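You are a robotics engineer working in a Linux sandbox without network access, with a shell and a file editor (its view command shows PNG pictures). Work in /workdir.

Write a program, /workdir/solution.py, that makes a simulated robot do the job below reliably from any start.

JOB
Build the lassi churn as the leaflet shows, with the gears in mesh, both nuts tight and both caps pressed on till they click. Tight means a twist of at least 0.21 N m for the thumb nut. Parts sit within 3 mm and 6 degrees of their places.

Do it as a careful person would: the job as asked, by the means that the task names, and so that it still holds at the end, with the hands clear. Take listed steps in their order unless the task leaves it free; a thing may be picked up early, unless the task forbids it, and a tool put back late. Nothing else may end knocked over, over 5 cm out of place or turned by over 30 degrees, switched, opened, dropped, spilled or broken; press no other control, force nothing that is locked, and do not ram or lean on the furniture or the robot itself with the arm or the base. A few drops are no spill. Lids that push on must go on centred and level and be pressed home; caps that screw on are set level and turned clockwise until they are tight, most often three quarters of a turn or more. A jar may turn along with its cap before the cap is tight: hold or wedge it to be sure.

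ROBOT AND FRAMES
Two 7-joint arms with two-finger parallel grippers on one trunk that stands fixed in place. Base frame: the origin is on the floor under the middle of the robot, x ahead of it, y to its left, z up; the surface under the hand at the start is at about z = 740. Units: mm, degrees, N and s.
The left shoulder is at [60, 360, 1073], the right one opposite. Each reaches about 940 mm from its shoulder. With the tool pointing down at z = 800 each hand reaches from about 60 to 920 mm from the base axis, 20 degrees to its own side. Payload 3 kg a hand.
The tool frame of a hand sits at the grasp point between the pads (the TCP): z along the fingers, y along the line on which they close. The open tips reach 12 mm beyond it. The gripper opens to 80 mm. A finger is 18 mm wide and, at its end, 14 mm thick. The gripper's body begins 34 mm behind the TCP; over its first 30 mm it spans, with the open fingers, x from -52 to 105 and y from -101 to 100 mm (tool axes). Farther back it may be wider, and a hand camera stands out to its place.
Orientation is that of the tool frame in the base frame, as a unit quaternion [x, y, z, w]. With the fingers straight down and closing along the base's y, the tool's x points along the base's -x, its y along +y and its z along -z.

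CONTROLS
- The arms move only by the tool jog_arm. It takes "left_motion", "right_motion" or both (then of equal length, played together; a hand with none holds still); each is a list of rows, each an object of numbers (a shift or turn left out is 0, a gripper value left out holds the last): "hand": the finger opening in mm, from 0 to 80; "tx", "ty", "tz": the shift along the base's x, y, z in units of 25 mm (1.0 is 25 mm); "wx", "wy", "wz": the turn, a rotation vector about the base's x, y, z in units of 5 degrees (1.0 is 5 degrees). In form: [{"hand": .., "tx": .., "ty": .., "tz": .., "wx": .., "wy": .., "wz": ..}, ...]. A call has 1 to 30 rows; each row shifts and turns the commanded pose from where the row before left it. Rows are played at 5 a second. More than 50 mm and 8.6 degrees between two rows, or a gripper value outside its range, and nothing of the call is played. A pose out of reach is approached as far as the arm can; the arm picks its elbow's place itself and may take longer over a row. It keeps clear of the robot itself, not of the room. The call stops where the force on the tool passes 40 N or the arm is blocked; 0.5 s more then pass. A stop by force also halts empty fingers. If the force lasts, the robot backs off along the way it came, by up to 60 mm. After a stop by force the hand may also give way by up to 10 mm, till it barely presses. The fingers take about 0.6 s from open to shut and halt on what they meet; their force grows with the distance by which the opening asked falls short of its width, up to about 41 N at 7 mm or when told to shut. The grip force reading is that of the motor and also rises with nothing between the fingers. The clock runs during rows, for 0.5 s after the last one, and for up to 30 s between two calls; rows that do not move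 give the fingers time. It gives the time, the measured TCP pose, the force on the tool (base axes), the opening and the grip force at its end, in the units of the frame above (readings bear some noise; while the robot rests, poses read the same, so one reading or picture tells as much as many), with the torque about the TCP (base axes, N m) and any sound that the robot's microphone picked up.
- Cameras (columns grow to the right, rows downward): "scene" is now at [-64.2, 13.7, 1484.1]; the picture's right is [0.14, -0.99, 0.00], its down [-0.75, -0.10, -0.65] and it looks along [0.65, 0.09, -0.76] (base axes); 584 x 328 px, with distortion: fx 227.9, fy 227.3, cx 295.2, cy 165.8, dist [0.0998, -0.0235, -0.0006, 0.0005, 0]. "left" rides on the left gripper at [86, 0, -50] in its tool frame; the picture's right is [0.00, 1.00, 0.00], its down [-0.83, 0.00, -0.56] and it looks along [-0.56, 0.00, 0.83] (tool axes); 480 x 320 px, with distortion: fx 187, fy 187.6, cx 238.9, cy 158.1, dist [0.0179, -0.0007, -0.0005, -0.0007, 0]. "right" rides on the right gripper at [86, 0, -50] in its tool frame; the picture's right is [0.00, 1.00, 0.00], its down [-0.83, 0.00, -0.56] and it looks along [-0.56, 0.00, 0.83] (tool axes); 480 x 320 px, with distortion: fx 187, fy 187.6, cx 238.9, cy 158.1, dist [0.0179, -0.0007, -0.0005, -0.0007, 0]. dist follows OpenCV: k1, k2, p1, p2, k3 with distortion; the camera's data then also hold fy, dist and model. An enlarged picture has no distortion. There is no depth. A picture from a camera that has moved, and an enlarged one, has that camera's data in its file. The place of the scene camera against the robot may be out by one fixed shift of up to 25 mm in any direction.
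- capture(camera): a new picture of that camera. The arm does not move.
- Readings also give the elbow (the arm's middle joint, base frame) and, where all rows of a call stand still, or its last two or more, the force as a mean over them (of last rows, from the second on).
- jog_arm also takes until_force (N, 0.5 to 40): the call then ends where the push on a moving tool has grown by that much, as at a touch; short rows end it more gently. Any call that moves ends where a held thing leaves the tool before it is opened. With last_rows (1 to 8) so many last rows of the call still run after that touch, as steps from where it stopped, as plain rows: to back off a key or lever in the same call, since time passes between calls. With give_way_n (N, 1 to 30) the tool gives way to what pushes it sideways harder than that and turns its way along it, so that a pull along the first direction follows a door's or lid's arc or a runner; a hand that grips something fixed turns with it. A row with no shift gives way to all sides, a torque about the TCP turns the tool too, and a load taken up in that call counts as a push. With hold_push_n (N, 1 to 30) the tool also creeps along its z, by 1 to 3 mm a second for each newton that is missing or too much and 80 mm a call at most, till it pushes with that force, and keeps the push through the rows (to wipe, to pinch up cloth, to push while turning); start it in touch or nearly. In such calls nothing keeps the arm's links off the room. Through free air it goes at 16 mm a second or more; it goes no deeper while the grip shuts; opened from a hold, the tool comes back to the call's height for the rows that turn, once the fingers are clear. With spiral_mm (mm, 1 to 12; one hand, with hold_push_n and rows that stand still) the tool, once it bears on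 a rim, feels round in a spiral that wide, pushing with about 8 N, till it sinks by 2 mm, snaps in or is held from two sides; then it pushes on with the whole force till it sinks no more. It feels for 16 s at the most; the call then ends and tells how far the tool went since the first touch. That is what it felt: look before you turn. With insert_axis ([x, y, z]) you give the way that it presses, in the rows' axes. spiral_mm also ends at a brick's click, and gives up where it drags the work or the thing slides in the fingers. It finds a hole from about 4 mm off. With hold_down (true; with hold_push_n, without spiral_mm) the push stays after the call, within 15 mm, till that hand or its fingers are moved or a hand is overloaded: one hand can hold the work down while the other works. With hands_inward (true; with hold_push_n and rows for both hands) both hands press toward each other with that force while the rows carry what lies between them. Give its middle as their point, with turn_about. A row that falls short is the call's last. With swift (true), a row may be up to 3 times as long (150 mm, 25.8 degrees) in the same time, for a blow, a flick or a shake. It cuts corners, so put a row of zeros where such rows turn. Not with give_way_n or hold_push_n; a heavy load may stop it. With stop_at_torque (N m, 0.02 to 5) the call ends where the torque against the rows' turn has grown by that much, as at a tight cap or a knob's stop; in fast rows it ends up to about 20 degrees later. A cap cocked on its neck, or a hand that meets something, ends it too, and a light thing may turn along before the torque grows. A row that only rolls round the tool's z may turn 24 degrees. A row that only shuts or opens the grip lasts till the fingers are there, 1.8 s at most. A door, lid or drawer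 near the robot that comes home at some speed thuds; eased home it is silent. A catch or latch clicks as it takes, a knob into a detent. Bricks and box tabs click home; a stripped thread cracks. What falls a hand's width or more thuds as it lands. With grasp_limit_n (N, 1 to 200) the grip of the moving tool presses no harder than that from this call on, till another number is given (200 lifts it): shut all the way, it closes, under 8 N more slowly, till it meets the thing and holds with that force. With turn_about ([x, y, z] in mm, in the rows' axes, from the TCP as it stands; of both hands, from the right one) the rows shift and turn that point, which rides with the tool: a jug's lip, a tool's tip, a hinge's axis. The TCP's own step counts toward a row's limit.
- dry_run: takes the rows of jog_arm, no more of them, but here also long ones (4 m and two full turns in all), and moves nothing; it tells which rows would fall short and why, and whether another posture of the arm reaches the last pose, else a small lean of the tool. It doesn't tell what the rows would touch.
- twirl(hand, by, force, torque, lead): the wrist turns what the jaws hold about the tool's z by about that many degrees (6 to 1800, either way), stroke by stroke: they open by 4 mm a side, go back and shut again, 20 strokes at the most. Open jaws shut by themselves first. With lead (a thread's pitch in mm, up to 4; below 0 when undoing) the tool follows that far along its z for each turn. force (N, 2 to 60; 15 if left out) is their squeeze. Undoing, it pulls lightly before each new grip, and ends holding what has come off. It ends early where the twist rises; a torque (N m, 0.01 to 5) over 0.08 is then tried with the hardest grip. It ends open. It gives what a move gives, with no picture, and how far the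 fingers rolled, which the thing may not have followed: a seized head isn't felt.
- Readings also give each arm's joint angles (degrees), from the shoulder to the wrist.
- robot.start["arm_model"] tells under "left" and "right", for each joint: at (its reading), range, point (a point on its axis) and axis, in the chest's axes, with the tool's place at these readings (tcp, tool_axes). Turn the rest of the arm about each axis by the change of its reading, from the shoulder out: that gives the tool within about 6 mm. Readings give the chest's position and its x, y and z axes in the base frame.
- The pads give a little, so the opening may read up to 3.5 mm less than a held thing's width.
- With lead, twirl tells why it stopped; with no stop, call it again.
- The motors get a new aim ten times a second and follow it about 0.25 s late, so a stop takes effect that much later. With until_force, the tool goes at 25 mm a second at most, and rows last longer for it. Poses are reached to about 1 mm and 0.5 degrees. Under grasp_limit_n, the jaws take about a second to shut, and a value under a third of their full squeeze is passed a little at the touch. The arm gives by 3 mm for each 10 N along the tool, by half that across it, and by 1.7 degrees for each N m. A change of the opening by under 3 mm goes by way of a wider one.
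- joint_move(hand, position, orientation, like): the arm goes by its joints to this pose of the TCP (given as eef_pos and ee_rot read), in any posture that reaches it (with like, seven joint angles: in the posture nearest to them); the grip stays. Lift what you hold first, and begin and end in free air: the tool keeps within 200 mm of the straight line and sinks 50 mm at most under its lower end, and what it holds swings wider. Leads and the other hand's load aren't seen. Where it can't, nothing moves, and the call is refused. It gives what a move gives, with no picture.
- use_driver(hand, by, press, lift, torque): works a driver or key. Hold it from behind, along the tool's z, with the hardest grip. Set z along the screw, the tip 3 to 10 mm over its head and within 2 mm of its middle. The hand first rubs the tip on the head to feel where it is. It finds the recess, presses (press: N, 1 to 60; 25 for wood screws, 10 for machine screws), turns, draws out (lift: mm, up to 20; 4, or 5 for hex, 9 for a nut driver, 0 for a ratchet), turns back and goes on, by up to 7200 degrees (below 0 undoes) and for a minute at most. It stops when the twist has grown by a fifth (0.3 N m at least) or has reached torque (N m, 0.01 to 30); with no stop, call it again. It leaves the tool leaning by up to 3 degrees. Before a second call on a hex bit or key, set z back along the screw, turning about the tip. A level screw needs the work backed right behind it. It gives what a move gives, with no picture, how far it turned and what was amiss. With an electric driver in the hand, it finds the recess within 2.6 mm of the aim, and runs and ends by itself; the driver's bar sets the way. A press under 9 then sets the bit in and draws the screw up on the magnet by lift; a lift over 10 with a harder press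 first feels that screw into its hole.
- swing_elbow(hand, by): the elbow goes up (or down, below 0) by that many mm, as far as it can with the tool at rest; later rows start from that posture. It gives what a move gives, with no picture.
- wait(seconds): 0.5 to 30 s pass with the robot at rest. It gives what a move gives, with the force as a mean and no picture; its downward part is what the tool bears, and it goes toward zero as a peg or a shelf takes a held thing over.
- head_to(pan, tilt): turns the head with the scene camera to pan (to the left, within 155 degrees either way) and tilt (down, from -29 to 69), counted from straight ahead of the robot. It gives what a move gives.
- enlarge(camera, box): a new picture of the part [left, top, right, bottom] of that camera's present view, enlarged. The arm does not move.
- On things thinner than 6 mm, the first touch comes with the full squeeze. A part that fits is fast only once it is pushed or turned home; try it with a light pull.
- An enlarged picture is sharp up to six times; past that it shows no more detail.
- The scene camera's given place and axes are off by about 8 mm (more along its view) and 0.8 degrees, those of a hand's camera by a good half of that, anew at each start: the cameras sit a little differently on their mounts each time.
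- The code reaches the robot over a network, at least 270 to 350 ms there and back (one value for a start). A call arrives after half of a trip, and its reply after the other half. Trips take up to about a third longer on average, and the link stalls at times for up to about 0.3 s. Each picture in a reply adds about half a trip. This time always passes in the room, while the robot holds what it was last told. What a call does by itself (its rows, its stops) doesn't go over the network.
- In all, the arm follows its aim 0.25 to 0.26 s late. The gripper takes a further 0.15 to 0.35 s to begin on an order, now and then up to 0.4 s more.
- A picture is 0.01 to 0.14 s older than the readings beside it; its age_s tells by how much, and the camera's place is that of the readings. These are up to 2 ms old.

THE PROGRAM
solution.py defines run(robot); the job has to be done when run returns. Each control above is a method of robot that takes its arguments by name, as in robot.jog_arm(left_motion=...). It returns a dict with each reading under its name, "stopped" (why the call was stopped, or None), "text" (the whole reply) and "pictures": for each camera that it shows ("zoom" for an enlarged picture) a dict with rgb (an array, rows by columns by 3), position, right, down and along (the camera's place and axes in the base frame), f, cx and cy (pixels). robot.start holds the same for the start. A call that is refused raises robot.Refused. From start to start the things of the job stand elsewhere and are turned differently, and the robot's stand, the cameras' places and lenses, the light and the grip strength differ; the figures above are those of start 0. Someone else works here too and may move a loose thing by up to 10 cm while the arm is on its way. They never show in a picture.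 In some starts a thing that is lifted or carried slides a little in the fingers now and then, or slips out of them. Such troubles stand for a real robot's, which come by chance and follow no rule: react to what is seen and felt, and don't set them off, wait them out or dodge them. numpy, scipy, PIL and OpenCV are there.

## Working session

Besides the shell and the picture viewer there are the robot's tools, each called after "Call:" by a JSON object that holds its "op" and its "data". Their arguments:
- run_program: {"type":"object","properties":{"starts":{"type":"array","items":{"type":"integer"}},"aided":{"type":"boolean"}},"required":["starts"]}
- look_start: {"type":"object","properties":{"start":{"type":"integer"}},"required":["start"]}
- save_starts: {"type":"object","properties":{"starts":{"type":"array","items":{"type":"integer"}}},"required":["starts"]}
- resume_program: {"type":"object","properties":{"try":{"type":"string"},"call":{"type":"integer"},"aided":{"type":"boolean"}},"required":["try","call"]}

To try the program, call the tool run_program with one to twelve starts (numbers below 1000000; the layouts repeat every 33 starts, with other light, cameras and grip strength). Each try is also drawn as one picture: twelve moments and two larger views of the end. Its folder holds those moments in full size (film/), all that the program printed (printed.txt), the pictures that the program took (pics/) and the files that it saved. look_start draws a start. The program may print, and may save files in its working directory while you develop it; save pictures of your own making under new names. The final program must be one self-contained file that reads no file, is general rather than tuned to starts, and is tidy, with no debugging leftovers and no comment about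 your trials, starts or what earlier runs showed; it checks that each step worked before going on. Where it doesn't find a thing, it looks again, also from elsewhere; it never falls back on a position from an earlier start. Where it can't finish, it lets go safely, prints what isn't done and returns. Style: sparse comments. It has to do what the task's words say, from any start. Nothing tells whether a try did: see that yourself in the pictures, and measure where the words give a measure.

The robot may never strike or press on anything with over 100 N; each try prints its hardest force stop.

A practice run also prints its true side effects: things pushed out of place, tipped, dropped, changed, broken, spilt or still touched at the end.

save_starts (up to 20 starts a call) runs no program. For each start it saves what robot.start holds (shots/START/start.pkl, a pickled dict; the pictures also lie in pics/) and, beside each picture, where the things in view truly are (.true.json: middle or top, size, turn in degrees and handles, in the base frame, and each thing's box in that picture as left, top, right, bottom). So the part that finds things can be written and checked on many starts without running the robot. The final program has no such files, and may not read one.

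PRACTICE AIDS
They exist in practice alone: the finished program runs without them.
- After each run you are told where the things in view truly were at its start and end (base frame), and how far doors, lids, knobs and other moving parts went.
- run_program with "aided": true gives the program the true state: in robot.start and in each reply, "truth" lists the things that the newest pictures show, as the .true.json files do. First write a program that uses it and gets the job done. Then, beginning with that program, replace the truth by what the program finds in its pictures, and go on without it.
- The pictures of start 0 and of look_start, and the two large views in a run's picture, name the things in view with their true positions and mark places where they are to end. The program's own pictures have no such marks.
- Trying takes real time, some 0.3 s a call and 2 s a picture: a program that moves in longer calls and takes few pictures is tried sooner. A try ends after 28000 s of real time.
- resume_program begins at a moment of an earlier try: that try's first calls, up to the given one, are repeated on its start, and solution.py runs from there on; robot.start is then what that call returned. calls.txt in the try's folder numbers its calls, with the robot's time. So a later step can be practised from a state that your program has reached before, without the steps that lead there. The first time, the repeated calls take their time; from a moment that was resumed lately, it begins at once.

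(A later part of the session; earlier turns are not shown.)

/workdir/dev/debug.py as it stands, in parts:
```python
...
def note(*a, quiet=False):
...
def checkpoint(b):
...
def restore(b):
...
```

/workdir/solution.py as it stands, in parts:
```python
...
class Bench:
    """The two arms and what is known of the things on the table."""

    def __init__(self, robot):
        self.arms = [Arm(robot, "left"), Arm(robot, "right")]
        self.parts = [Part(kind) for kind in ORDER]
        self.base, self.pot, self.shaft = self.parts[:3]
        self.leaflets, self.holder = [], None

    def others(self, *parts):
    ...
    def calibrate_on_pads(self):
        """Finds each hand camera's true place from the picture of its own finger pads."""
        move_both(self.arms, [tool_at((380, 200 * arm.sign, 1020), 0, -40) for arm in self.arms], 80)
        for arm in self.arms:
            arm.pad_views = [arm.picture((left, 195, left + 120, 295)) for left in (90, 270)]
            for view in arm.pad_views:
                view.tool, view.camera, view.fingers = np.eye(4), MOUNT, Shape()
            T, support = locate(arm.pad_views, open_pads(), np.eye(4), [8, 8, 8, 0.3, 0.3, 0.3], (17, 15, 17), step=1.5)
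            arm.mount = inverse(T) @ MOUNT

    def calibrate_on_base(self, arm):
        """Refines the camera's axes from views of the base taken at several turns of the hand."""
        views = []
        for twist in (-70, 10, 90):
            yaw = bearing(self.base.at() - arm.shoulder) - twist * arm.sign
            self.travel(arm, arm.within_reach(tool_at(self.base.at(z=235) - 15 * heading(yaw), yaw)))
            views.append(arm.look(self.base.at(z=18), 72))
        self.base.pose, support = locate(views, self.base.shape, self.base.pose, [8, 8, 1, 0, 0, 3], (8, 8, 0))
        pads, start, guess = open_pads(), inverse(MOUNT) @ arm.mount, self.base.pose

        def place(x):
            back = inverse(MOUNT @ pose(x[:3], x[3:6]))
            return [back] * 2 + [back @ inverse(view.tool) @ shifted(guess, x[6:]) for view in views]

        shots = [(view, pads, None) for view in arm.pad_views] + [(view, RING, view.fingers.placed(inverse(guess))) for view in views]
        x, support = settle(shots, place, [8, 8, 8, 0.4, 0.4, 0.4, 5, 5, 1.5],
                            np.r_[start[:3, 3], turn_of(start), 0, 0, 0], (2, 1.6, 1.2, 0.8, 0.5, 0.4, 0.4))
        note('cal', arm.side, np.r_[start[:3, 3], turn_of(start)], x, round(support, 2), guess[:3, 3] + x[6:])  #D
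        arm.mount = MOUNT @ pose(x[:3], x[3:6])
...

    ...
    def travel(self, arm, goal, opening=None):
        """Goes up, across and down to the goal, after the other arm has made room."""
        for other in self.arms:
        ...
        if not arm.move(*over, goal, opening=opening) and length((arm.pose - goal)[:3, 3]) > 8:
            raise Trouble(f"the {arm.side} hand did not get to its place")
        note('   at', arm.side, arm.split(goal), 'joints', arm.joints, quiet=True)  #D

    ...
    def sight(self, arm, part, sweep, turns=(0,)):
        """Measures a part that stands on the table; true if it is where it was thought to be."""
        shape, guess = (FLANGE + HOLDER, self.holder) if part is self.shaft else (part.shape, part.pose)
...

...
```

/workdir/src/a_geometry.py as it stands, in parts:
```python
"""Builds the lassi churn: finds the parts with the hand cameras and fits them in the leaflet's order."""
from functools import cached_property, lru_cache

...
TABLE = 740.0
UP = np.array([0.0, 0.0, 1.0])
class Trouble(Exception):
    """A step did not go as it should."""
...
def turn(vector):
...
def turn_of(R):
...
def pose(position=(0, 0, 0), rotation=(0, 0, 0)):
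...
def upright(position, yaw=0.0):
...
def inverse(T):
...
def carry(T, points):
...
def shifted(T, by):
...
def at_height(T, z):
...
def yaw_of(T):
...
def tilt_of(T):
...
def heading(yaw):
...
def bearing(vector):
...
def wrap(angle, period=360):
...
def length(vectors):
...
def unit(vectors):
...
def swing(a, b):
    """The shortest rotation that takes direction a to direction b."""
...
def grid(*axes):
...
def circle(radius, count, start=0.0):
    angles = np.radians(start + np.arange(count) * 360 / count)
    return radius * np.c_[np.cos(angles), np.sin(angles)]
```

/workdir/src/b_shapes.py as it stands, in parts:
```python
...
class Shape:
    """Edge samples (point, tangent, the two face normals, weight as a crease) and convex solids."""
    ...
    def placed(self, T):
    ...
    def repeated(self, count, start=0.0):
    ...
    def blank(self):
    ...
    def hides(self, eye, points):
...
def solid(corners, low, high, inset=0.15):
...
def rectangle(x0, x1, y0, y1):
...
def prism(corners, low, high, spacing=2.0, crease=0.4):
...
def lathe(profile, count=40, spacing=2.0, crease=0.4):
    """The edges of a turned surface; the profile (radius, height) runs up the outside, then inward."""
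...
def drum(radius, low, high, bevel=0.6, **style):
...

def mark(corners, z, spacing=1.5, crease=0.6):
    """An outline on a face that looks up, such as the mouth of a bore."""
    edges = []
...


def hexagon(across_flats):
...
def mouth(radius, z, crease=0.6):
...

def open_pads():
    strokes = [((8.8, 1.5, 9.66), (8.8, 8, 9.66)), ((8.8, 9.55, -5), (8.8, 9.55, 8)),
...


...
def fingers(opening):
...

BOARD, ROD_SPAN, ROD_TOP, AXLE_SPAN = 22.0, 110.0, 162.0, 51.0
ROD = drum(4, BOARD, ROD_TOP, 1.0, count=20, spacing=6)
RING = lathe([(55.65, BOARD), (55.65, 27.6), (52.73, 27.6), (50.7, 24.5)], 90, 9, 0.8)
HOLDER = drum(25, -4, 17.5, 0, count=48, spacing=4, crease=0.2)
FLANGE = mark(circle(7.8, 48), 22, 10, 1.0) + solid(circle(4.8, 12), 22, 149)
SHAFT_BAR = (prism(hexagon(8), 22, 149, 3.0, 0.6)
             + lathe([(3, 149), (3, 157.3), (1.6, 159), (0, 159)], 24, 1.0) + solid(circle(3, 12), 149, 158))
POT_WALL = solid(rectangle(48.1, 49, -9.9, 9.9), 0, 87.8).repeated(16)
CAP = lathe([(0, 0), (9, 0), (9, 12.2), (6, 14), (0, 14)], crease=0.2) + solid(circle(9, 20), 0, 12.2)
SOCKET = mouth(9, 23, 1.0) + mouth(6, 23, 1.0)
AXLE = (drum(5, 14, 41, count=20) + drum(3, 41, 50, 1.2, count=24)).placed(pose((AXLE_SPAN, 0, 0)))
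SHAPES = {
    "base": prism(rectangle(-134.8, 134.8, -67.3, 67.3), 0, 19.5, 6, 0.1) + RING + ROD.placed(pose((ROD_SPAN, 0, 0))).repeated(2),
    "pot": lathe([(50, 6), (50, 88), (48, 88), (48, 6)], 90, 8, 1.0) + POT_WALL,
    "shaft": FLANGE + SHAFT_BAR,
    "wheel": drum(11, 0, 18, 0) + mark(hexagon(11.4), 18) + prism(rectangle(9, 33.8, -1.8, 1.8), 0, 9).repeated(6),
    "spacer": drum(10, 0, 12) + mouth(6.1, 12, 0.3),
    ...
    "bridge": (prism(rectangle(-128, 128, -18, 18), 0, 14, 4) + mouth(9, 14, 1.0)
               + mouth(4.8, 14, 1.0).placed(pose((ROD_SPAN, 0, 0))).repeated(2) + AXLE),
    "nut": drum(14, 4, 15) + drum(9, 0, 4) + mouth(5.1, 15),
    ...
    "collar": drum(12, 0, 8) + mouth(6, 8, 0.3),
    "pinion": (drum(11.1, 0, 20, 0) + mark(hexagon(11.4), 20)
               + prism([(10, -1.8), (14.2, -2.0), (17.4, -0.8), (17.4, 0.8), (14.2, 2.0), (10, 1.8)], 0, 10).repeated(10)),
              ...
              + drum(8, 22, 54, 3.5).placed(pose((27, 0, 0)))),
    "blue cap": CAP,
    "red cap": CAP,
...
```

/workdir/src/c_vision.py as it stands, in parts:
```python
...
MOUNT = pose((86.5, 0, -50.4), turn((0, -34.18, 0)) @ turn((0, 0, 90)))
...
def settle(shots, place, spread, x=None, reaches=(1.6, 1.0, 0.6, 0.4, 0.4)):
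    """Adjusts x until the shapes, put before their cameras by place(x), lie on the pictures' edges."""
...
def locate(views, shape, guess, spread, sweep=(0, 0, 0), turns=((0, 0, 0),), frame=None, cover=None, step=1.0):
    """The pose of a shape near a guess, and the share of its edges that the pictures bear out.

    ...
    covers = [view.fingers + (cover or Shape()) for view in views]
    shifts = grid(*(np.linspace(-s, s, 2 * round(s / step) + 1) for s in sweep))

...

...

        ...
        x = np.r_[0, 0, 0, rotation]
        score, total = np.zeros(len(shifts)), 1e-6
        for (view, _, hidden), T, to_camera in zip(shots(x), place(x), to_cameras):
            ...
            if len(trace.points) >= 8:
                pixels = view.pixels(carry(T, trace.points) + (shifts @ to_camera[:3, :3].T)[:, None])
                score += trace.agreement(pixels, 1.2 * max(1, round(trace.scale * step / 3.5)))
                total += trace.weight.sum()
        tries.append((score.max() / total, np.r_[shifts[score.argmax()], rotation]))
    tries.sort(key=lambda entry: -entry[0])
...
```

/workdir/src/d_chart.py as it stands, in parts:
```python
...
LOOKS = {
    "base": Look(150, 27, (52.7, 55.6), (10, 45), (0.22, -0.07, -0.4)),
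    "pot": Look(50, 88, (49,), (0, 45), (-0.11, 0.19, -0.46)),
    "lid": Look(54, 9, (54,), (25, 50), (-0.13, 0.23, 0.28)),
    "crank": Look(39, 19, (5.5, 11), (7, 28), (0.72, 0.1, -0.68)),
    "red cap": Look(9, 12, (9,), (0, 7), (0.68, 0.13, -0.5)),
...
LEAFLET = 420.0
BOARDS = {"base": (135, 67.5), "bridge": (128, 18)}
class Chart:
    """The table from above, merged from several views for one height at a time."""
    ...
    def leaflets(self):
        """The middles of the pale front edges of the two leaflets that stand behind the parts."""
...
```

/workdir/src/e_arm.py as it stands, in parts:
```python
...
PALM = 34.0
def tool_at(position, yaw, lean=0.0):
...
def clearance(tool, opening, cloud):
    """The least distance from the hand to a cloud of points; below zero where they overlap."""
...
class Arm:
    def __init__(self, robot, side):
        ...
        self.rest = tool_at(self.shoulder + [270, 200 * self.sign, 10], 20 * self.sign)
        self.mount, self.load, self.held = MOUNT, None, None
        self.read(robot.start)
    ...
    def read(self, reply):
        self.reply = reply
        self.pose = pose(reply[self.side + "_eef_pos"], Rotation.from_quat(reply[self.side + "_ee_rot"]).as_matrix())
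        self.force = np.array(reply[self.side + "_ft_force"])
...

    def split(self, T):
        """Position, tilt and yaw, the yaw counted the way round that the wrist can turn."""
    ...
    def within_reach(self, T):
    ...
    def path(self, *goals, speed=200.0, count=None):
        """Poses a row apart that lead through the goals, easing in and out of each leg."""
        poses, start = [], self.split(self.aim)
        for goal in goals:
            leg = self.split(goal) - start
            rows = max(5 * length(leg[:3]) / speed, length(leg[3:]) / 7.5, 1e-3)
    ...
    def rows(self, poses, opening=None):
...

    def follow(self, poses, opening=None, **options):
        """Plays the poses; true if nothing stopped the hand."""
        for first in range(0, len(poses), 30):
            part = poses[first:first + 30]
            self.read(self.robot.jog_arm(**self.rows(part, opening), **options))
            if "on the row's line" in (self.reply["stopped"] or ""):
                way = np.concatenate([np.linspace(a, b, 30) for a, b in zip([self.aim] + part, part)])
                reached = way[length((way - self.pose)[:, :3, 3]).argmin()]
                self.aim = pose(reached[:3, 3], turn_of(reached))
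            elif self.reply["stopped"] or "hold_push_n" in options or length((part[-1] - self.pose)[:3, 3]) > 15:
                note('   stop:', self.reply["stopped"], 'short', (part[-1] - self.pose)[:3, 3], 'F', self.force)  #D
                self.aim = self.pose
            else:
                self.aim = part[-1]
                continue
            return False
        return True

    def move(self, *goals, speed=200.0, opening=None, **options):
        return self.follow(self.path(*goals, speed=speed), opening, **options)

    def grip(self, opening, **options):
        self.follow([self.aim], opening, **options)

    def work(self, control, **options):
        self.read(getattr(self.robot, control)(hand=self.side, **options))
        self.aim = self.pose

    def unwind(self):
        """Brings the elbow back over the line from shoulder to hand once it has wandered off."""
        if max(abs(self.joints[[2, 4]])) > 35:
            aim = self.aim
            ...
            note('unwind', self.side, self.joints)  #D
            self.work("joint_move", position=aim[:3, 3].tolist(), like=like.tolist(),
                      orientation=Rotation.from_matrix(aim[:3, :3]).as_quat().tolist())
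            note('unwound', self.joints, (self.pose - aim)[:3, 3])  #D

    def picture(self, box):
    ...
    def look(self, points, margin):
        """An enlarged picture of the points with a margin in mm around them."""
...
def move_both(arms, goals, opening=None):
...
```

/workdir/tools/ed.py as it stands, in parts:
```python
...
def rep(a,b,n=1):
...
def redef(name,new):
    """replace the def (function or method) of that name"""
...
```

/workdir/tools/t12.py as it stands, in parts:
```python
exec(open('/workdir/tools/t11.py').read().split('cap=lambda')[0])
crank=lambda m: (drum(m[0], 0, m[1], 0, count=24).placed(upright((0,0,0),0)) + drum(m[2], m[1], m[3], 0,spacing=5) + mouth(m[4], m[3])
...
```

View /workdir/view/a.png

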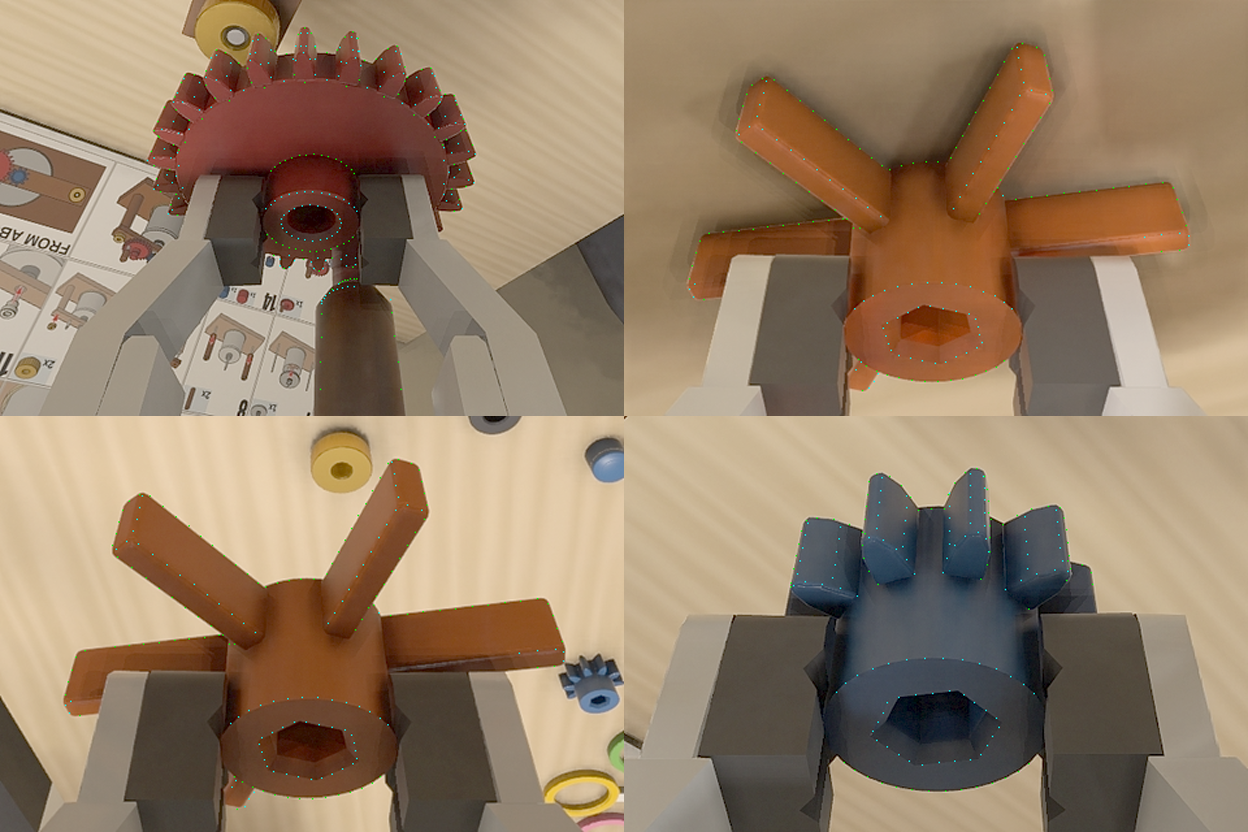

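```bash
cd /workdir && mkdir -p old && cp -r src old/src_v1 && python3 - <<'E'
import sys; sys.path.insert(0,'tools')
from ed import *
rep('CAP = lathe([(0, 0), (9, 0), (9, 12.2), (6, 14), (0, 14)], crease=0.2) + solid(circle(9, 20), 0, 12.2)',
    'CAP = lathe([(0, 0), (8.95, 0), (8.95, 11.8), (0, 14.5)], crease=0.3) + solid(circle(8.8, 20), 0, 11)')
rep('prism(rectangle(9, 33.8, -1.8, 1.8), 0, 9)','prism(rectangle(9, 33.8, -1.8, 1.8), 0.4, 8.6)')
rep('mark(hexagon(11.4), 18)','mark(hexagon(11.5), 18)')
s=open('src/b_shapes.py').read()
a=s.index('    "pinion": (drum'); b=s.index('    "blue cap": CAP')
s=s[:a]+'''    "pinion": drum(11.15, 0, 19.9, 0) + mark(hexagon(11.5), 19.9) + tooth(10, 14.2, 17.5).repeated(10),
    "crank": (drum(32.3, 0, 9.6, 0, count=24) + drum(11, 9.6, 19.8, 0) + mouth(6.6, 19.8)
              + tooth(31.5, 35.5, 38.5).repeated(24, 7.5) + drum(8.3, 22, 53.7, 3.5).placed(pose((HANDLE_SPAN, 0, 0)))),
'''+s[b:]
s=s.replace('BOARD, ROD_SPAN, ROD_TOP, AXLE_SPAN = 22.0, 110.0, 162.0, 51.0','BOARD, ROD_SPAN, ROD_TOP, AXLE_SPAN, HANDLE_SPAN = 22.0, 110.0, 162.0, 51.0, 26.0')
s=s.replace('def open_pads():','''def tooth(root, waist, tip):
    return prism([(root, -2), (waist, -2.1), (tip, -0.7), (tip, 0.7), (waist, 2.1), (root, 2)], 0, 9.4, 3)


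def open_pads():''')
s=s.replace('SOCKET = mouth(9, 23, 1.0) + mouth(6, 23, 1.0)','SOCKET = mouth(9, 23, 1.0) + mouth(6, 23, 1.0) + POT_WALL')
s=s.replace('AXLE = (drum(5, 14, 41, count=20) + drum(3, 41, 50, 1.2, count=24)).placed(pose((AXLE_SPAN, 0, 0)))','AXLE = drum(5, 14, 41, count=20) + drum(3, 41, 50, 1.2, count=24)')
s=s.replace('.repeated(2) + AXLE),','.repeated(2) + AXLE.placed(pose((AXLE_SPAN, 0, 0)))),')
s=s.replace('def mark(','def contour(').replace('mark(','contour(')
open('src/b_shapes.py','w').write(s)

rep('self.mount, self.load, self.held = MOUNT, None, None','self.mount, self.pad_views = MOUNT, []\n        self.load, self.held, self.width = None, None, 0.0')
rep('''        poses, start = [], self.split(self.aim)
''','''        poses, start = [], self.split(self.aim)
        start[5] += 360 * round((self.sign * (self.joints[6] + 45) - self.twist(self.aim)) / 360)
''')
redef('follow','''
    def follow(self, poses, opening=None, **options):
        """Plays the poses; true if nothing stopped the hand."""
        for first in range(0, len(poses), 30):
            leg = poses[first:first + 30]
            self.read(self.robot.jog_arm(**self.rows(leg, opening), **options))
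            stopped = self.stop or length((leg[-1] - self.pose)[:3, 3]) > 15
            if "on the row's line" in self.stop:
                way = np.concatenate([np.linspace(a, b, 30) for a, b in zip([self.aim] + leg, leg)])
                reached = way[length((way - self.pose)[:, :3, 3]).argmin()]
                self.aim = pose(reached[:3, 3], turn_of(reached))
            else:
                if stopped: note('   stop:', self.stop, 'short', (leg[-1] - self.pose)[:3, 3], 'F', self.force, self.joints)  #D
                self.aim = self.pose if stopped else leg[-1]
            self.mind_load()
            if stopped:
                return False
        return True

    def mind_load(self):
        part = self.load
        if part:
            part.pose = self.aim @ self.held
            if self.opening < 0.55 * self.width:
                self.load = part.pose = None
                raise Trouble(f"the {part.kind} slipped out of the fingers")
''')
rep('''        self.reply = reply
''','''        self.stop, self.heard = reply.get("stopped") or "", reply.get("heard") or ""
''')
rep('''            self.work("joint_move", position=aim[:3, 3].tolist(), like=like.tolist(),
                      orientation=Rotation.from_matrix(aim[:3, :3]).as_quat().tolist())
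''','''            with suppress(self.robot.Refused):
                self.work("joint_move", position=aim[:3, 3].tolist(), like=like.tolist(),
                          orientation=Rotation.from_matrix(aim[:3, :3]).as_quat().tolist())
''')
rep('from functools import cached_property, lru_cache','from collections import namedtuple\nfrom contextlib import suppress\nfrom functools import cached_property, lru_cache')
rep('''    def split(self, T):''','''    def resting(self):
        return length((self.aim - self.rest)[:3, 3]) < 30

    def split(self, T):''')
E
cat > src/f_bench.py <<'E'


# ---------------------------------------------------------------- seeing, fetching and carrying parts

# The leaflet's order, with each part's place along the base and the height of its underside.
PLAN = (("base", 0, 0), ("pot", 0, BOARD), ("shaft", 0, 26), ("wheel", 0, 48), ("spacer", 0, 66), ("wheel", 0, 78),
        ("lid", 0, 104), ("pillar", ROD_SPAN, BOARD), ("pillar", -ROD_SPAN, BOARD), ("bridge", 0, 134),
        ("nut", ROD_SPAN, 148), ("nut", -ROD_SPAN, 148), ("collar", AXLE_SPAN, 148), ("bush", 0, 137),
        ("pinion", 0, 156), ("crank", AXLE_SPAN, 156), ("blue cap", 0, 177), ("red cap", AXLE_SPAN, 177))
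# The width between the fingers and the height of the tool.
GRIPS = {"pot": (2.5, 76), "shaft": (8, 140), "wheel": (22, 22.5), "spacer": (20, 14), "lid": (30, 23),
         "pillar": (28, 109), "nut": (28, 15.5), "bush": (23, 24), "collar": (24, 13.5), "pinion": (22, 23.5),
         "blue cap": (18, 15), "red cap": (18, 15)}
KEYED = {"wheel": range(0, 60, 5), "pinion": range(0, 180, 4), "crank": range(0, 360, 5),
         "bridge": (0, -3, 3, 180, 177, 183)}
SURE = 0.5

Hold = namedtuple("Hold", "tool width penalty")


class Part:
    def __init__(self, kind, offset, level):
        self.kind, self.offset, self.level = kind, offset, level
        self.shape, self.look = SHAPES[kind], LOOKS[kind]
        self.height = self.shape.cloud[:, 2].max()
        self.pose, self.home, self.fitted, self.misses = None, None, False, []

    def at(self, x=0.0, y=0.0, z=0.0):
        return carry(self.pose, (x, y, z))

    def grips(self, yaw):
        """Where fingers at this yaw can take the part: spot, width, height and a penalty."""
        if self.kind == "bridge":
            return [((AXLE_SPAN, 0, 0), 10, 33, 25)] + [((-44, 0, 0), 36, 15, 0)] * (yaw % 180 == 0)
        if self.kind == "crank":
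            return [((HANDLE_SPAN, 0, 0), 16.5, 42, 20)] + [((0, 0, 0), 22, 24, 0)] * (abs(wrap(yaw, 180)) < 25)
        if self.kind == "pot":
            return [(49 * heading(yaw + side), *GRIPS["pot"], 0) for side in (-90, 90)]
        return [((0, 0, 0), *GRIPS[self.kind], 0)]

    @cached_property
    def holds(self):
        holds = []
        for yaw, lean in grid(range(0, 360, 10), range(-36, 37, 6)).tolist():
            rise = 12 * (np.cos(np.radians(lean)) - 1) + 8 * abs(np.sin(np.radians(lean)))
            for spot, width, height, penalty in self.grips(yaw):
                tool = tool_at(spot + (height + rise) * UP, yaw, lean)
                if clearance(tool, width + 8, self.shape.cloud[self.shape.cloud[:, 2] > height]) > 2:
                    holds.append(Hold(tool, width, penalty))
        return holds


class Bench:
    """The two arms and what is known of the things on the table."""

    def __init__(self, robot):
        self.robot = robot
        self.arms = [Arm(robot, "left"), Arm(robot, "right")]
        self.parts = [Part(*entry) for entry in PLAN]
        self.base, self.shaft = self.part("base"), self.part("shaft")
        self.leaflets, self.holder = [], None

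    def part(self, kind):
        return next(part for part in self.parts if part.kind == kind)

    def others(self, *parts):
        return [part for part in self.parts if part.pose is not None and part not in parts]

    def cloud(self, near, *without):
        clouds = [carry(part.pose, part.shape.cloud) for part in self.others(*without)]
        up, across = grid(np.arange(0.0, 300, 6), np.linspace(-1, 1, 70) * (LEAFLET / 2 + 4)).T
        clouds += [np.c_[x - 10 + 0.5 * up, y + across, TABLE + 0.87 * up] for x, y in self.leaflets]
        clouds.append(carry(self.holder, HOLDER.cloud))
        cloud = np.concatenate(clouds)
        return cloud[length(cloud[:, :2] - near[:2]) < 200]

    def cover(self, near, *without):
        close = [part for part in self.others(*without) if length((part.at() - near)[:2]) < 130 + part.look.spread]
        return sum((part.shape.blank().placed(part.pose) for part in close), Shape())

    # ---- calibration and survey

    def calibrate_on_pads(self):
        """Finds each hand camera's true place from the picture of its own finger pads."""
        for lean in (-40, -15, 10):
            move_both(self.arms, [tool_at((380, 200 * arm.sign, 1020), 0, lean) for arm in self.arms], 80)
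            for arm in self.arms:
                views = [arm.picture((left, 195, left + 120, 295)) for left in (90, 270)]
                for view in views:
                    view.tool, view.camera, view.fingers = np.eye(4), MOUNT, Shape()
                T, support = locate(views, open_pads(), np.eye(4), [8, 8, 8, 0.3, 0.3, 0.3], (17, 15, 17), step=1.5)
                if support > SURE:
                    arm.mount, arm.pad_views = inverse(T) @ MOUNT, views
            if all(arm.pad_views for arm in self.arms):
                return
        raise Trouble("a hand camera does not show its fingers")

    def calibrate_on_base(self, arm):
        """Refines the camera's axes from views of the base taken at several turns of the hand."""
        if self.base.pose is None:
            self.survey()
        views = []
        for twist in (-70, 10, 90):
            yaw = bearing(self.base.at() - arm.shoulder) - twist * arm.sign
            self.travel(arm, arm.within_reach(tool_at(self.base.at(z=235) - 15 * heading(yaw), yaw)))
            views.append(arm.look(self.base.at(z=18), 72))
        guess, _ = locate(views, self.base.shape, self.base.pose, [8, 8, 1, 0, 0, 3], (8, 8, 0))
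        pads, start = open_pads(), inverse(MOUNT) @ arm.mount

        def place(x):
            back = inverse(MOUNT @ pose(x[:3], x[3:6]))
            return [back] * 2 + [back @ inverse(view.tool) @ shifted(guess, x[6:]) for view in views]

        shots = [(view, pads, None) for view in arm.pad_views]
        shots += [(view, RING, view.fingers.placed(inverse(guess))) for view in views]
        x, support = settle(shots, place, [8, 8, 8, 0.4, 0.4, 0.4, 5, 5, 1.5],
                            np.r_[start[:3, 3], turn_of(start), 0, 0, 0], (2, 1.6, 1.2, 0.8, 0.5, 0.4, 0.4))
        note('cal', arm.side, np.r_[start[:3, 3], turn_of(start)], x, round(support, 2), guess[:3, 3] + x[6:])  #D
        if support < 0.75:
            self.base.pose = None
            raise Trouble("the base is not where it was seen")
        arm.mount = MOUNT @ pose(x[:3], x[3:6])
        self.base.pose = at_height(shifted(guess, x[6:]), TABLE)

    def survey(self):
        """Looks over the whole table with both hands and finds every loose part."""
        for arm in self.arms:
            self.rise(arm)
        if not all(0 < arm.sign * arm.aim[1, 3] - 150 for arm in self.arms):
            self.park()
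        views = []
        for x, y in ((370, 440), (550, 440), (730, 440), (730, 190), (550, 190), (370, 190)):
            move_both(self.arms, [tool_at((x, y - across, 1080), 0) for across in (0, 510)], 80)
            views += [arm.picture((90, 0, 390, 200)) for arm in self.arms]
        move_both(self.arms, [arm.rest for arm in self.arms])
        self.chart_parts(Chart(views))

    def chart_parts(self, chart):
        self.leaflets = self.leaflets or chart.leaflets()
        loose = [part for kind in LOOKS for part in self.parts if part.kind == kind and not part.fitted]
        for part in loose:
            part.pose = None
        for part in loose:
            allowed = self.vacant(chart.places, 8)
            for miss in part.misses:
                allowed &= length(chart.places - miss[:2]) > 10
            part.pose, likeness = chart.find(part.kind, allowed)
            note('survey', part.kind, part.at(), round(yaw_of(part.pose)), round(float(likeness), 2), quiet=True)  #D
            if part is self.shaft:
                self.holder = part.pose

    def vacant(self, places, margin):
        free = np.ones(places.shape[:-1], bool)
        for x, y in self.leaflets:
            free &= (places[..., 0] < x - 5 - margin) | (abs(places[..., 1] - y) > LEAFLET / 2 + margin)
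        for part in self.others():
            local = (places - part.at()[:2]) @ turn((0, 0, yaw_of(part.pose)))[:2, :2]
            if part.kind in BOARDS:
                free &= (abs(local) - margin > BOARDS[part.kind]).any(-1)
            else:
                free &= length(local) > part.look.spread + margin
        return free

    # ---- moving about

    def aloft(self, arm, tool):
        """The tool's pose at the height where the hand and its load pass over everything."""
        skyline = max([TABLE + 165] + [part.at(z=part.height)[2] for part in self.others(arm.load)])
        lowest = carry(tool, [(0, 0, 15), (112, 0, -46)])
        if arm.load:
            lowest = np.r_[lowest, carry(tool @ arm.held, arm.load.shape.cloud)]
        return shifted(tool, (skyline + 24 - lowest[:, 2].min()) * UP)

    def above(self, arm, tool):
        return arm.within_reach(max(tool, self.aloft(arm, tool), key=lambda T: T[2, 3]))

    def rise(self, arm):
        goal = self.above(arm, arm.aim)
        if goal[2, 3] > arm.aim[2, 3] + 2:
            arm.move(goal, speed=60)

    def park(self, *keep):
        for arm in self.arms:
            if arm not in keep and not arm.resting():
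                arm.move(self.above(arm, arm.aim), arm.rest)

    def travel(self, arm, goal, opening=None):
        """Goes up, across and down to the goal, after the other arm has made room."""
        self.park(arm)
        for attempt in range(2):
            if arm.move(self.above(arm, arm.aim), self.above(arm, goal), goal, opening=opening):
                note('   at', arm.side, arm.split(goal), 'joints', arm.joints, quiet=True)  #D
                return
            if attempt or "force" in arm.stop:
                raise Trouble(f"the {arm.side} hand did not get to its place")
            arm.move(arm.within_reach(shifted(self.above(arm, arm.aim), 50 * UP)))
            arm.unwind(0)

    # ---- picking

    def effort(self, arm, tool, opening, cloud):
        strain = arm.strain(tool) + arm.strain(shifted(tool, 30 * UP))
        if not np.isfinite(strain):
            return np.inf
        room = clearance(tool, opening, cloud)
        return strain / 2 + 0.6 * (180 - tilt_of(tool)) + max(20 - room, 0) ** 2 / 8 + 100 * (room < 2)

    def seat_chooser(self, part, seats):
        """A function that gives the least effort over the seats for a hand with the part, and that seat."""
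        place = seats[0][:3, 3]
        cloud, cover = self.cloud(place, part), self.cover(place, part, self.shaft)
        cloud = cloud[(length((cloud - place)[:, :2]) > 12) & (cloud[:, 2] > place[2] + 3)]

        def choose(arm, held, width):
            tools = [seat @ inverse(held) for seat in seats]
            efforts = np.array([self.effort(arm, tool, width + 12, cloud) for tool in tools])
            if "cap" in part.kind:
                efforts += 8 * cover.hides(place + 15 * UP, np.array([carry(tool, MOUNT[:3, 3]) for tool in tools]))
            return efforts.min(), seats[efforts.argmin()]

        return choose

    def choose_grasp(self, part, seats):
        cloud, cover = self.cloud(part.at(), part), self.cover(part.at(), part)
        tools = [part.pose @ hold.tool for hold in part.holds]
        blind = cover.hides(part.at(z=part.height / 2), np.array([carry(tool, MOUNT[:3, 3]) + 35 * UP for tool in tools]))
        options = []
        for arm in self.arms:
            detour = 3 * arm.resting() + max(-arm.sign * part.at()[1], 0) / 25
            for hold, tool, hidden in zip(part.holds, tools, blind):
                effort = self.effort(arm, tool, hold.width + 22, cloud) + hold.penalty + 30 * hidden + detour
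                options.append((effort, arm, hold))
        best, choose = (np.inf, None, None), self.seat_chooser(part, seats)
        for effort, arm, hold in sorted(options, key=lambda option: option[0])[:1500 // len(seats)]:
            if effort < best[0]:
                effort += choose(arm, inverse(hold.tool), hold.width)[0]
                best = min(best, (effort, arm, hold), key=lambda option: option[0])
        if best[0] > 140:
            part.misses.append(part.at())
            part.pose = None
            raise Trouble(f"no hand can get at the {part.kind}")
        note('grasp', part.kind, best[1].side, best[1].split(part.pose @ best[2].tool), best[2].width, round(best[0], 1))  #D
        return best[1:]

    def sight(self, arm, part, sweep, turns=(0,)):
        """Measures a part that stands on the table; true if it is where it was thought to be."""
        shape, guess = (FLANGE + HOLDER, self.holder) if part is self.shaft else (part.shape, part.pose)
        view = arm.look(carry(guess, shape.cloud), sweep + 4)
        T, support = locate([view], shape, guess, [20, 20, 0.3, 0, 0, 999 * (part.kind in KEYED)], (sweep, sweep, 0),
                            [(0, 0, yaw) for yaw in turns], cover=self.cover(part.at(), part))
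        if support < SURE - 0.08 * (part is self.shaft):
            return False
        part.pose = T
        if part is self.shaft:
            self.holder = T
            return self.sight_mark(arm, MARKS["shaft"], part.at(z=part.height)) is not None
        return True

    def sight_mark(self, arm, mark, guess):
        """The place of a pin's top or a hollow's mouth, or None; the shaft's lean and turn are noted too."""
        owner = self.part(mark.owner)
        loose = owner is self.shaft
        view = arm.look(guess + mark.shape.cloud, 11)
        T, support = locate([view], mark.shape, upright(guess, yaw_of(owner.pose)),
                            np.r_[8, 8, 0.3, np.multiply(loose, (1.5, 1.5, 99))], (7, 7, 0),
                            [(0, 0, yaw) for yaw in (range(-30, 30, 10) if loose else (0,))],
                            cover=self.cover(guess, owner), step=0.5)
        if support < SURE:
            return None
        if loose:
            pivot = owner.at(z=10)
            owner.pose = pose(pivot, swing(UP, unit(T[:3, 3] - pivot))) @ upright(-10 * UP, yaw_of(T))
        return T[:3, 3]

    def find(self, part, seats):
        """Goes over the part and makes sure of it, searching the table anew if it is not there."""
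        for _ in range(3):
            if part.pose is None:
                self.survey()
            arm, hold = self.choose_grasp(part, seats)
            tool = part.pose @ hold.tool
            aside = -50 * np.sign(arm.twist(tool))
            for view in (tool, pose(tool[:3, 3], turn((0, 0, aside)) @ tool[:3, :3])):
                self.travel(arm, arm.within_reach(shifted(self.aloft(arm, view), 15 * UP)), 80)
                arm.unwind()
                if self.sight(arm, part, 12, KEYED.get(part.kind, (0,))):
                    return
            part.misses.append(part.at())
            part.pose = None
        raise Trouble(f"the {part.kind} is not to be found")

    def fetch(self, part, seats):
        """The arm that holds the part, once it is picked up in a way that suits one of the seats."""
        for arm in self.arms:
            if arm.load is part:
                return arm
        self.find(part, seats)
        arm, hold = self.choose_grasp(part, seats)
        self.travel(arm, shifted(part.pose @ hold.tool, 38 * UP), hold.width + 22)
        if not self.sight(arm, part, 4):
            raise Trouble(f"the {part.kind} is no longer where it was")
        tool = part.pose @ hold.tool
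        arm.move(shifted(tool, 32 * UP), tool, speed=25, until_force=8)
        if arm.pose[2, 3] > tool[2, 3] + 3:
            raise Trouble(f"the fingers met something on their way to the {part.kind}")
        arm.grip(0)
        note('gripped', part.kind, arm.opening, arm.force)  #D
        if not max(hold.width - 3.5, 1.4) < arm.opening < hold.width + 1.8:
            arm.grip(hold.width + 22)
            raise Trouble(f"the {part.kind} is not between the fingers")
        arm.load, arm.held, arm.width, part.home = part, inverse(arm.aim) @ part.pose, hold.width, part.pose
        if part is self.shaft:
            arm.held = arm.held @ upright((0, 0, 0), wrap(yaw_of(hold.tool) + 30, 60))
        self.inspect(arm)
        arm.move(shifted(arm.aim, 26 * UP), speed=50)
        part.misses.clear()
        return arm

    def inspect(self, arm):
        """Measures how the held part sits in the fingers, searching wider if it has slid."""
        part, fits = arm.load, []
        for sweep, tilts in ((3, (0,)), (10, range(-30, 31, 5))):
            view = arm.look(carry(arm.aim @ arm.held, part.shape.cloud), sweep + 3)
            spread = [sweep, 0.5, sweep, 0.7, 3 + max(tilts), 3]
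            T, support = locate([view], part.shape, view.tool @ arm.held, spread, (sweep, 0, sweep),
                                [(0, tilt, 0) for tilt in tilts], view.tool, self.cover(part.at(), part))
            fits.append((support, inverse(view.tool) @ T))
            if support > SURE + 0.12:
                break
        support, held = max(fits, key=lambda fit: fit[0])
        change = held @ inverse(arm.held)  #D
        note('held', part.kind, change[:3, 3], turn_of(change), round(support, 2), arm.opening)  #D
        if support < SURE - 0.05:
            raise Trouble(f"the {part.kind} does not show in the fingers as it should")
        arm.held, part.pose = held, arm.aim @ held

    def lower(self, arm, goal, speed):
        """Lowers the held part to a pose until it touches; true if it got there."""
        tool = goal @ inverse(arm.held)
        arm.move(at_height(tool, arm.aim[2, 3]), shifted(tool, -2.5 * UP), speed=speed, until_force=3.5 + speed / 10)
        note('lowered', arm.load.kind, round(goal[2, 3] - TABLE), (arm.pose - tool)[:3, 3], arm.force, bool(arm.stop))  #D
        return arm.pose[2, 3] < tool[2, 3] + 2

    def feed(self, arm, goal, trials, speed=10):
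        """Lowers the held part, trying small shifts or turns of the goal where it is held up; gives the one that went."""
        for trial in [np.eye(4)] + trials:
            if self.lower(arm, goal @ trial, speed):
                return goal @ trial
            arm.move(shifted(arm.aim, 4 * UP), speed=25)
            speed = 8
        raise Trouble(f"the {arm.load.kind} does not go into its place")

    def release(self, arm):
        arm.load = None
        arm.grip(arm.width + 12)
        arm.move(arm.within_reach(shifted(arm.aim, 45 * UP)), speed=100)

    def put_back(self, arm):
        """Stands the held part where it was taken from."""
        part = arm.load
        yaws = (0,) if part.kind in ("bridge", "crank") else range(0, 360, 15)
        spots = [upright(part.home[:3, 3], yaw_of(part.home) + yaw) for yaw in yaws]
        _, spot = self.seat_chooser(part, spots)(arm, arm.held, arm.width)
        self.travel(arm, arm.within_reach(shifted(spot, 40 * UP) @ inverse(arm.held)))
        with suppress(Trouble):
            self.feed(arm, spot, shifts(2) if part is self.shaft else [], 20)
        self.release(arm)
        part.pose = spot
E
cat > src/g_job.py <<'E'


# ---------------------------------------------------------------- the steps of the leaflet

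PITCH, TORQUE = 1.25, 0.3
SLIDERS = ("wheel", "spacer", "lid", "bush")
WIGGLES = {"wheel": (8, -8, 16, -16, 24, -24, 30), "pinion": (12, -12, 24, -24, 6, -6, 18, -18, 30),
           "crank": (3, -3, 6, -6, 9, -9)}


class Churn(Bench):
    def seats(self, part):
        """The poses in which the hand may leave the part; one that slides down the shaft is left higher up."""
        line = yaw_of(self.base.pose)
        yaws = line + np.arange(0, 360, 180 if part.kind == "bridge" else 12)
        if part.kind in ("wheel", "pinion"):
            yaws = yaw_of(self.shaft.pose) + np.arange(0, 360, 60)
        if part.kind == "crank":
            yaws = [line - wrap(yaw_of(self.part("pinion").pose) - line, 36) * 10 / 24]
        level = MARKS["shaft"].level - PALM - GRIPS[part.kind][1] + 2 if part.kind in SLIDERS else 0
        return [upright(self.base.at(part.offset, z=max(level, part.level + 12 * (part.kind == "bush"))), yaw) for yaw in yaws]

    def vantage(self, arm, tool, points, cover, tried):
        """A pose aloft, turned like the tool, from which the camera sees the points past the fingers and their load."""
        tool = self.aloft(arm, tool)
        camera, own = tool @ arm.mount, fingers(round(arm.opening)).placed(tool)
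        if arm.load:
            own += arm.load.shape.blank().placed(tool @ arm.held)
        options = []
        for shift in grid(range(-240, 241, 15), range(-240, 241, 15), (0,)):
            ray = camera[:3, 3] + shift - points.mean(0)
            slant = np.degrees(np.arctan2(length(ray[:2]), ray[2]))
            stale = any(length(tool[:3, 3] + shift - T[:3, 3]) < 40 for T in tried)
            options.append((abs(slant - 16) / 6 + length(shift) / 60 + 9 * stale, shift))
        halo = np.concatenate([points + (*step, 0) for step in circle(8, 4)])
        best = np.inf, arm.within_reach(tool)
        for cost, shift in sorted(options, key=lambda option: option[0])[:300]:
            if cost < best[0] and np.isfinite(arm.strain(shifted(tool, shift))):
                local = carry(inverse(camera), halo - shift)
                lost = (abs(local[:, :2]) > local[:, 2:] * [1.2, 0.8]).any(1) | own.hides(camera[:3, 3], halo - shift)
                cost += 15 * lost.mean() + 15 * cover.hides(camera[:3, 3] + shift, points).mean()
                best = min(best, (cost, shifted(tool, shift)), key=lambda option: option[0])
        note('   vantage', round(best[0], 1), (best[1] - tool)[:2, 3], quiet=True)  #D
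        return best[1]

    def seek_mark(self, arm, tool, name, offset):
        """Measures a mark of the churn with the hand that will use it, from several places if need be."""
        mark, tried = MARKS[name], []
        for attempt in range(4):
            if attempt == 2:
                self.find_churn(arm, 105, range(-30, 31, 5))
            guess = self.base.at(offset, z=mark.level)
            cover = self.cover(guess, self.part(mark.owner), arm.load)
            tried.append(self.vantage(arm, tool, guess + mark.shape.above(-6).cloud[::3], cover, tried))
            if length((tried[-1] - arm.aim)[:3, 3]) > 3:
                self.travel(arm, tried[-1])
            found = self.sight_mark(arm, mark, guess)
            if found is not None:
                return found
        raise Trouble(f"the {name} is not to be seen")

    def find_churn(self, arm, sweep, turns):
        """Measures anew where the churn stands as a whole."""
        built, back = [part for part in self.parts if part.fitted], inverse(self.base.pose)
        shape = sum((part.shape.placed(back @ part.pose) for part in built if part.look.spread > 45), Shape())
        corners = carry(self.base.pose, grid((-ROD_SPAN, 0, ROD_SPAN), (-50, 50), (60,)))
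        self.travel(arm, arm.within_reach(shifted(self.vantage(arm, arm.aim, corners, Shape(), []), (50 + sweep) * UP)))
        view = arm.look(corners, sweep + 20)
        T, support = locate([view], shape, self.base.pose, [99, 99, 0, 0, 0, 99], (sweep, sweep, 0),
                            [(0, 0, yaw) for yaw in turns], cover=self.cover(arm.aim[:3, 3], *built), step=1 + sweep / 50)
        if support > SURE:
            for part in built:
                part.pose = T @ back @ part.pose

    def line_up(self, arm, part):
        """Holds the part just over what takes it; gives its pose where it enters and the place where it ends."""
        _, seat = self.seat_chooser(part, self.seats(part))(arm, arm.held, arm.width)
        tool = seat @ inverse(arm.held)
        name = {"pot": "ring", "shaft": "socket", "bridge": "rod"}.get(part.kind) or PINS[abs(part.offset)]
        tops = [self.seek_mark(arm, tool, name, offset)
                for offset in ((-ROD_SPAN, ROD_SPAN) if part.kind == "bridge" else (part.offset,))]
        top = end = np.mean(tops, 0)
        if part.kind in SLIDERS:
            hollow = {"lid": "rim", "bush": "hole"}.get(part.kind)
            end = self.seek_mark(arm, tool, hollow, 0) if hollow else self.shaft.at()
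        self.inspect(arm)
        effort, seat = self.seat_chooser(part, self.seats(part))(arm, arm.held, arm.width)
        if effort > 100:
            self.put_back(arm)
            raise Trouble(f"the {part.kind} sits too far askew in the fingers")
        yaw = yaw_of(seat)
        if part.kind == "bridge":
            yaw += wrap(bearing(tops[1] - tops[0]) - yaw, 180)
        entry = upright(top, yaw)
        hover = shifted(entry, {"pot": 22, "shaft": 22, "bridge": 35}.get(part.kind, 11) * UP) @ inverse(arm.held)
        if not arm.move(self.above(arm, hover), hover, speed=100):
            raise Trouble(f"the {part.kind} did not get over its place")
        self.inspect(arm)
        return entry, end

    def lowest(self, arm, part, goal):
        """The height to which the hand can lead a part before the palm meets the top of the shaft."""
        tip = np.c_[goal[:2, 3] + circle(4, 4), np.full(4, TABLE + MARKS["shaft"].level)]
        height = goal[2, 3]
        while height > TABLE + part.level and clearance(at_height(goal, height) @ inverse(arm.held), 80, tip) > 5:
            height -= 1
        return max(height, TABLE + part.level)

    def fit(self, part):
        arm = self.fetch(part, self.seats(part))
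        goal, end = self.line_up(arm, part)
        floor = TABLE + part.level
        goal = self.feed(arm, at_height(goal, max(goal[2, 3] - 5, floor)), shifts(2.5 if part.height > 80 else 1.3))
        if part.kind in WIGGLES:
            goal = self.feed(arm, at_height(goal, TABLE + 162), [upright((0, 0, 0), yaw) for yaw in WIGGLES[part.kind]])
        if part.kind == "nut":
            part.fitted = True
            return
        if part.kind in SLIDERS:
            goal = pose((*end[:2], goal[2, 3]), goal[:3, :3])
            goal = self.feed(arm, at_height(goal, self.lowest(arm, part, goal)), shifts(1), 20)
        elif "cap" in part.kind:
            self.press(arm, part)
        elif goal[2, 3] > floor + 1:
            goal = self.feed(arm, at_height(goal, floor), shifts(1), 25)
        self.release(arm)
        part.pose = at_height(goal, floor)
        self.confirm(arm, part)

    def press(self, arm, cap):
        for _ in range(8):
            if "snap" in arm.heard:
                arm.move(shifted(arm.aim, -2 * UP), shifted(arm.aim, 0.3 * max(arm.force[2], 0) * UP), speed=10)
                return
            arm.move(shifted(arm.aim, -2.5 * UP), speed=10, until_force=25)
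            note('push', arm.pose[2, 3], arm.force, arm.heard)  #D
            if arm.force[2] > 28 and "snap" not in arm.heard:
                break
        raise Trouble(f"the {cap.kind} did not click")

    def confirm(self, arm, part):
        """Makes sure by eye that the part sits at its height, with a second view where the first leaves doubt."""
        views = []
        for side in (0, 45, -90):
            if side:
                self.travel(arm, self.above(arm, shifted(arm.aim, side * arm.aim[:3, 1] - 25 * arm.aim[:3, 0])), 80)
            views.append(arm.look(carry(part.pose, part.shape.cloud), 8))
            T, support = locate(views, part.shape, part.pose, [2, 2, 6, 2, 2, 20 * (part.kind in KEYED or part is self.shaft)],
                                (3, 3, 6), cover=self.cover(part.at(), part))
            if support > SURE - 0.05 and abs(T[2, 3] - part.pose[2, 3]) < 3.5:
                part.pose, part.fitted = at_height(T, part.pose[2, 3]), True
                return
        part.pose = T if support > SURE else None
        raise Trouble(f"the {part.kind} does not sit in its place")

    def tighten(self, nut):
        arm = next(arm for arm in self.arms if not arm.resting())
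        height = GRIPS["nut"][1]
        for _ in range(7):
            if not arm.load or tilt_of(arm.aim) < 178.5 or length(arm.held[:3, 3] - height * UP) > 1.8:
                arm.load = None
                arm.grip(44)
                self.sight_nut(arm, nut)
                arm.move(tool_at(nut.at(z=height), arm.split(arm.aim)[5]), speed=25)
            arm.load, start = None, arm.aim[2, 3]
            to_go = max(nut.at()[2] - TABLE - nut.level, 0) / PITCH * 360
            arm.work("twirl", by=float(min(to_go + 540, 1080)), lead=PITCH, torque=TORQUE)
            note('twirl', arm.stop, arm.split(arm.pose), arm.force, arm.opening, arm.joints)  #D
            nut.pose = shifted(nut.pose, (arm.aim[2, 3] - start) * UP)
            if "torque asked for" in arm.stop:
                self.sight_nut(arm, nut)
                if nut.at()[2] < TABLE + nut.level + 2.2:
                    self.rise(arm)
                    self.find_churn(arm, 10, range(-6, 7, 2))
                    return
                arm.work("twirl", by=-180.0, lead=-PITCH)
        raise Trouble("a nut does not come tight")

    def sight_nut(self, arm, nut):
        view = arm.look(carry(nut.pose, nut.shape.cloud), 6)
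        T, support = locate([view], nut.shape, nut.pose, [1.5, 1.5, 4, 0.5, 0.5, 0], (3, 3, 4), cover=self.cover(nut.at(), nut))
        if support < SURE:
            raise Trouble("a nut is not on its rod")
        nut.pose = upright(T[:3, 3])

    def persist(self, step, *values):
        """Does a step, beginning it anew from a safe height whenever it goes wrong."""
        for attempt in range(5):
            try:
                return step(*values)
            except Trouble as trouble:
                note('TROUBLE', trouble)  #D
                if attempt == 4:
                    raise
            with suppress(Trouble):
                self.withdraw(let_go=attempt % 2)

    def withdraw(self, let_go):
        for arm in self.arms:
            self.rise(arm)
            if arm.load and let_go:
                self.put_back(arm)

    def build(self):
        if not restore(self):  #D
            self.prepare()
        for part in self.parts[1:]:
            if part.fitted: continue  #D
            checkpoint(self)  #D
            self.persist(self.fit, part)
            if part.kind == "nut":
                self.persist(self.tighten, part)
            if part.kind == "bridge" and abs(wrap(yaw_of(part.pose) - yaw_of(self.base.pose))) > 90:
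                self.base.pose = self.base.pose @ upright((0, 0, 0), 180)
            self.done += 1

    def prepare(self):
        self.done = 1
        self.calibrate_on_pads()
        for arm in self.arms[::-1]:
            self.persist(self.calibrate_on_base, arm)
        self.base.fitted = True


def run(robot):
    churn = Churn(robot)
    try:
        churn.build()
        print("The churn is built.")
    except (Trouble, robot.Refused) as trouble:
        print(f"Stopped because {trouble}. Not done:", ", ".join(part.kind for part in churn.parts[churn.done:]))
        with suppress(Trouble, robot.Refused):
            churn.withdraw(let_go=True)
    with suppress(Trouble, robot.Refused):
        churn.park()
E
python3 - <<'E'
import sys; sys.path.insert(0,'/workdir/tools')
from ed import *
s=open('/workdir/src/b_shapes.py').read().rstrip('\n')+'''


class Mark:
    """The top of a pin or the mouth of a hollow, at a height in its owner's shape and at a level in the churn."""

    def __init__(self, owner, shape, height, level):
        self.owner, self.shape, self.level = owner, shape.placed(pose(-height * UP)), level


MARKS = {
    "ring": Mark("base", RING, 27.6, 27.6),
    "socket": Mark("pot", SOCKET, 23, 45),
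    "rim": Mark("pot", SHAPES["pot"].above(80), 88, 110),
    "shaft": Mark("shaft", SHAFT_BAR.above(120), 159, 185),
    "rod": Mark("base", ROD.above(140), ROD_TOP, ROD_TOP),
    "hole": Mark("bridge", mouth(9, 14, 1.0), 14, 148),
    "axle": Mark("bridge", AXLE.above(25), 50, 184),
}
PINS = {0: "shaft", AXLE_SPAN: "axle", ROD_SPAN: "rod"}


'''
open('/workdir/src/b_shapes.py','w').write(s)
rep('''    return radius * np.c_[np.cos(angles), np.sin(angles)]
''','''    return radius * np.c_[np.cos(angles), np.sin(angles)]


def shifts(step):
    return [pose((x, y, 0)) for x, y in np.r_[circle(step, 5), circle(2 * step, 8)]]
''')
s=open('/workdir/src/c_vision.py').read().replace('shifts = grid','offsets = grid').replace('len(shifts)','len(offsets)').replace('(shifts @','(offsets @').replace('shifts[score','offsets[score')
open('/workdir/src/c_vision.py','w').write(s)
rep('def unwind(self):','def unwind(self, slack=35):')
rep('self.joints[[2, 4]])) > 35','self.joints[[2, 4]])) > slack')
E
python3 tools/build.py dev; python3 - <<'E'
import pickle
L=pickle.load(open('/workdir/runs/014_start0/log.pkl','rb'))
for c,n,kw,r in L['replies']:
    if r.get('stopped'): print(c,n,kw,r['stopped'][:300]); 
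    if c>291: break
for c,n,kw,r in L['replies']:
    if c==310: print(r['right_eef_pos'],r['stopped'])
E
```

```text
1419 lines
251 twirl {'hand': 'right', 'by': 1440, 'lead': 1.25, 'torque': 0.3} the twist at the wrist rose to the torque asked for
269 jog_arm {'until_force': 4} stopped in row 11 (left hand): the force on the tool changed by as much as was asked; the commanded pose now lies on the row's line, as far along as the tool got
291 jog_arm {'until_force': 5} stopped in row 11 (right hand): the force on the tool changed by as much as was asked; the commanded pose now lies on the row's line, as far along as the tool got
[436.6, 22.3, 912.0] stopped in row 14 (right hand): the force on the tool changed by as much as was asked; the commanded pose now lies on the row's line, as far along as the tool got
```

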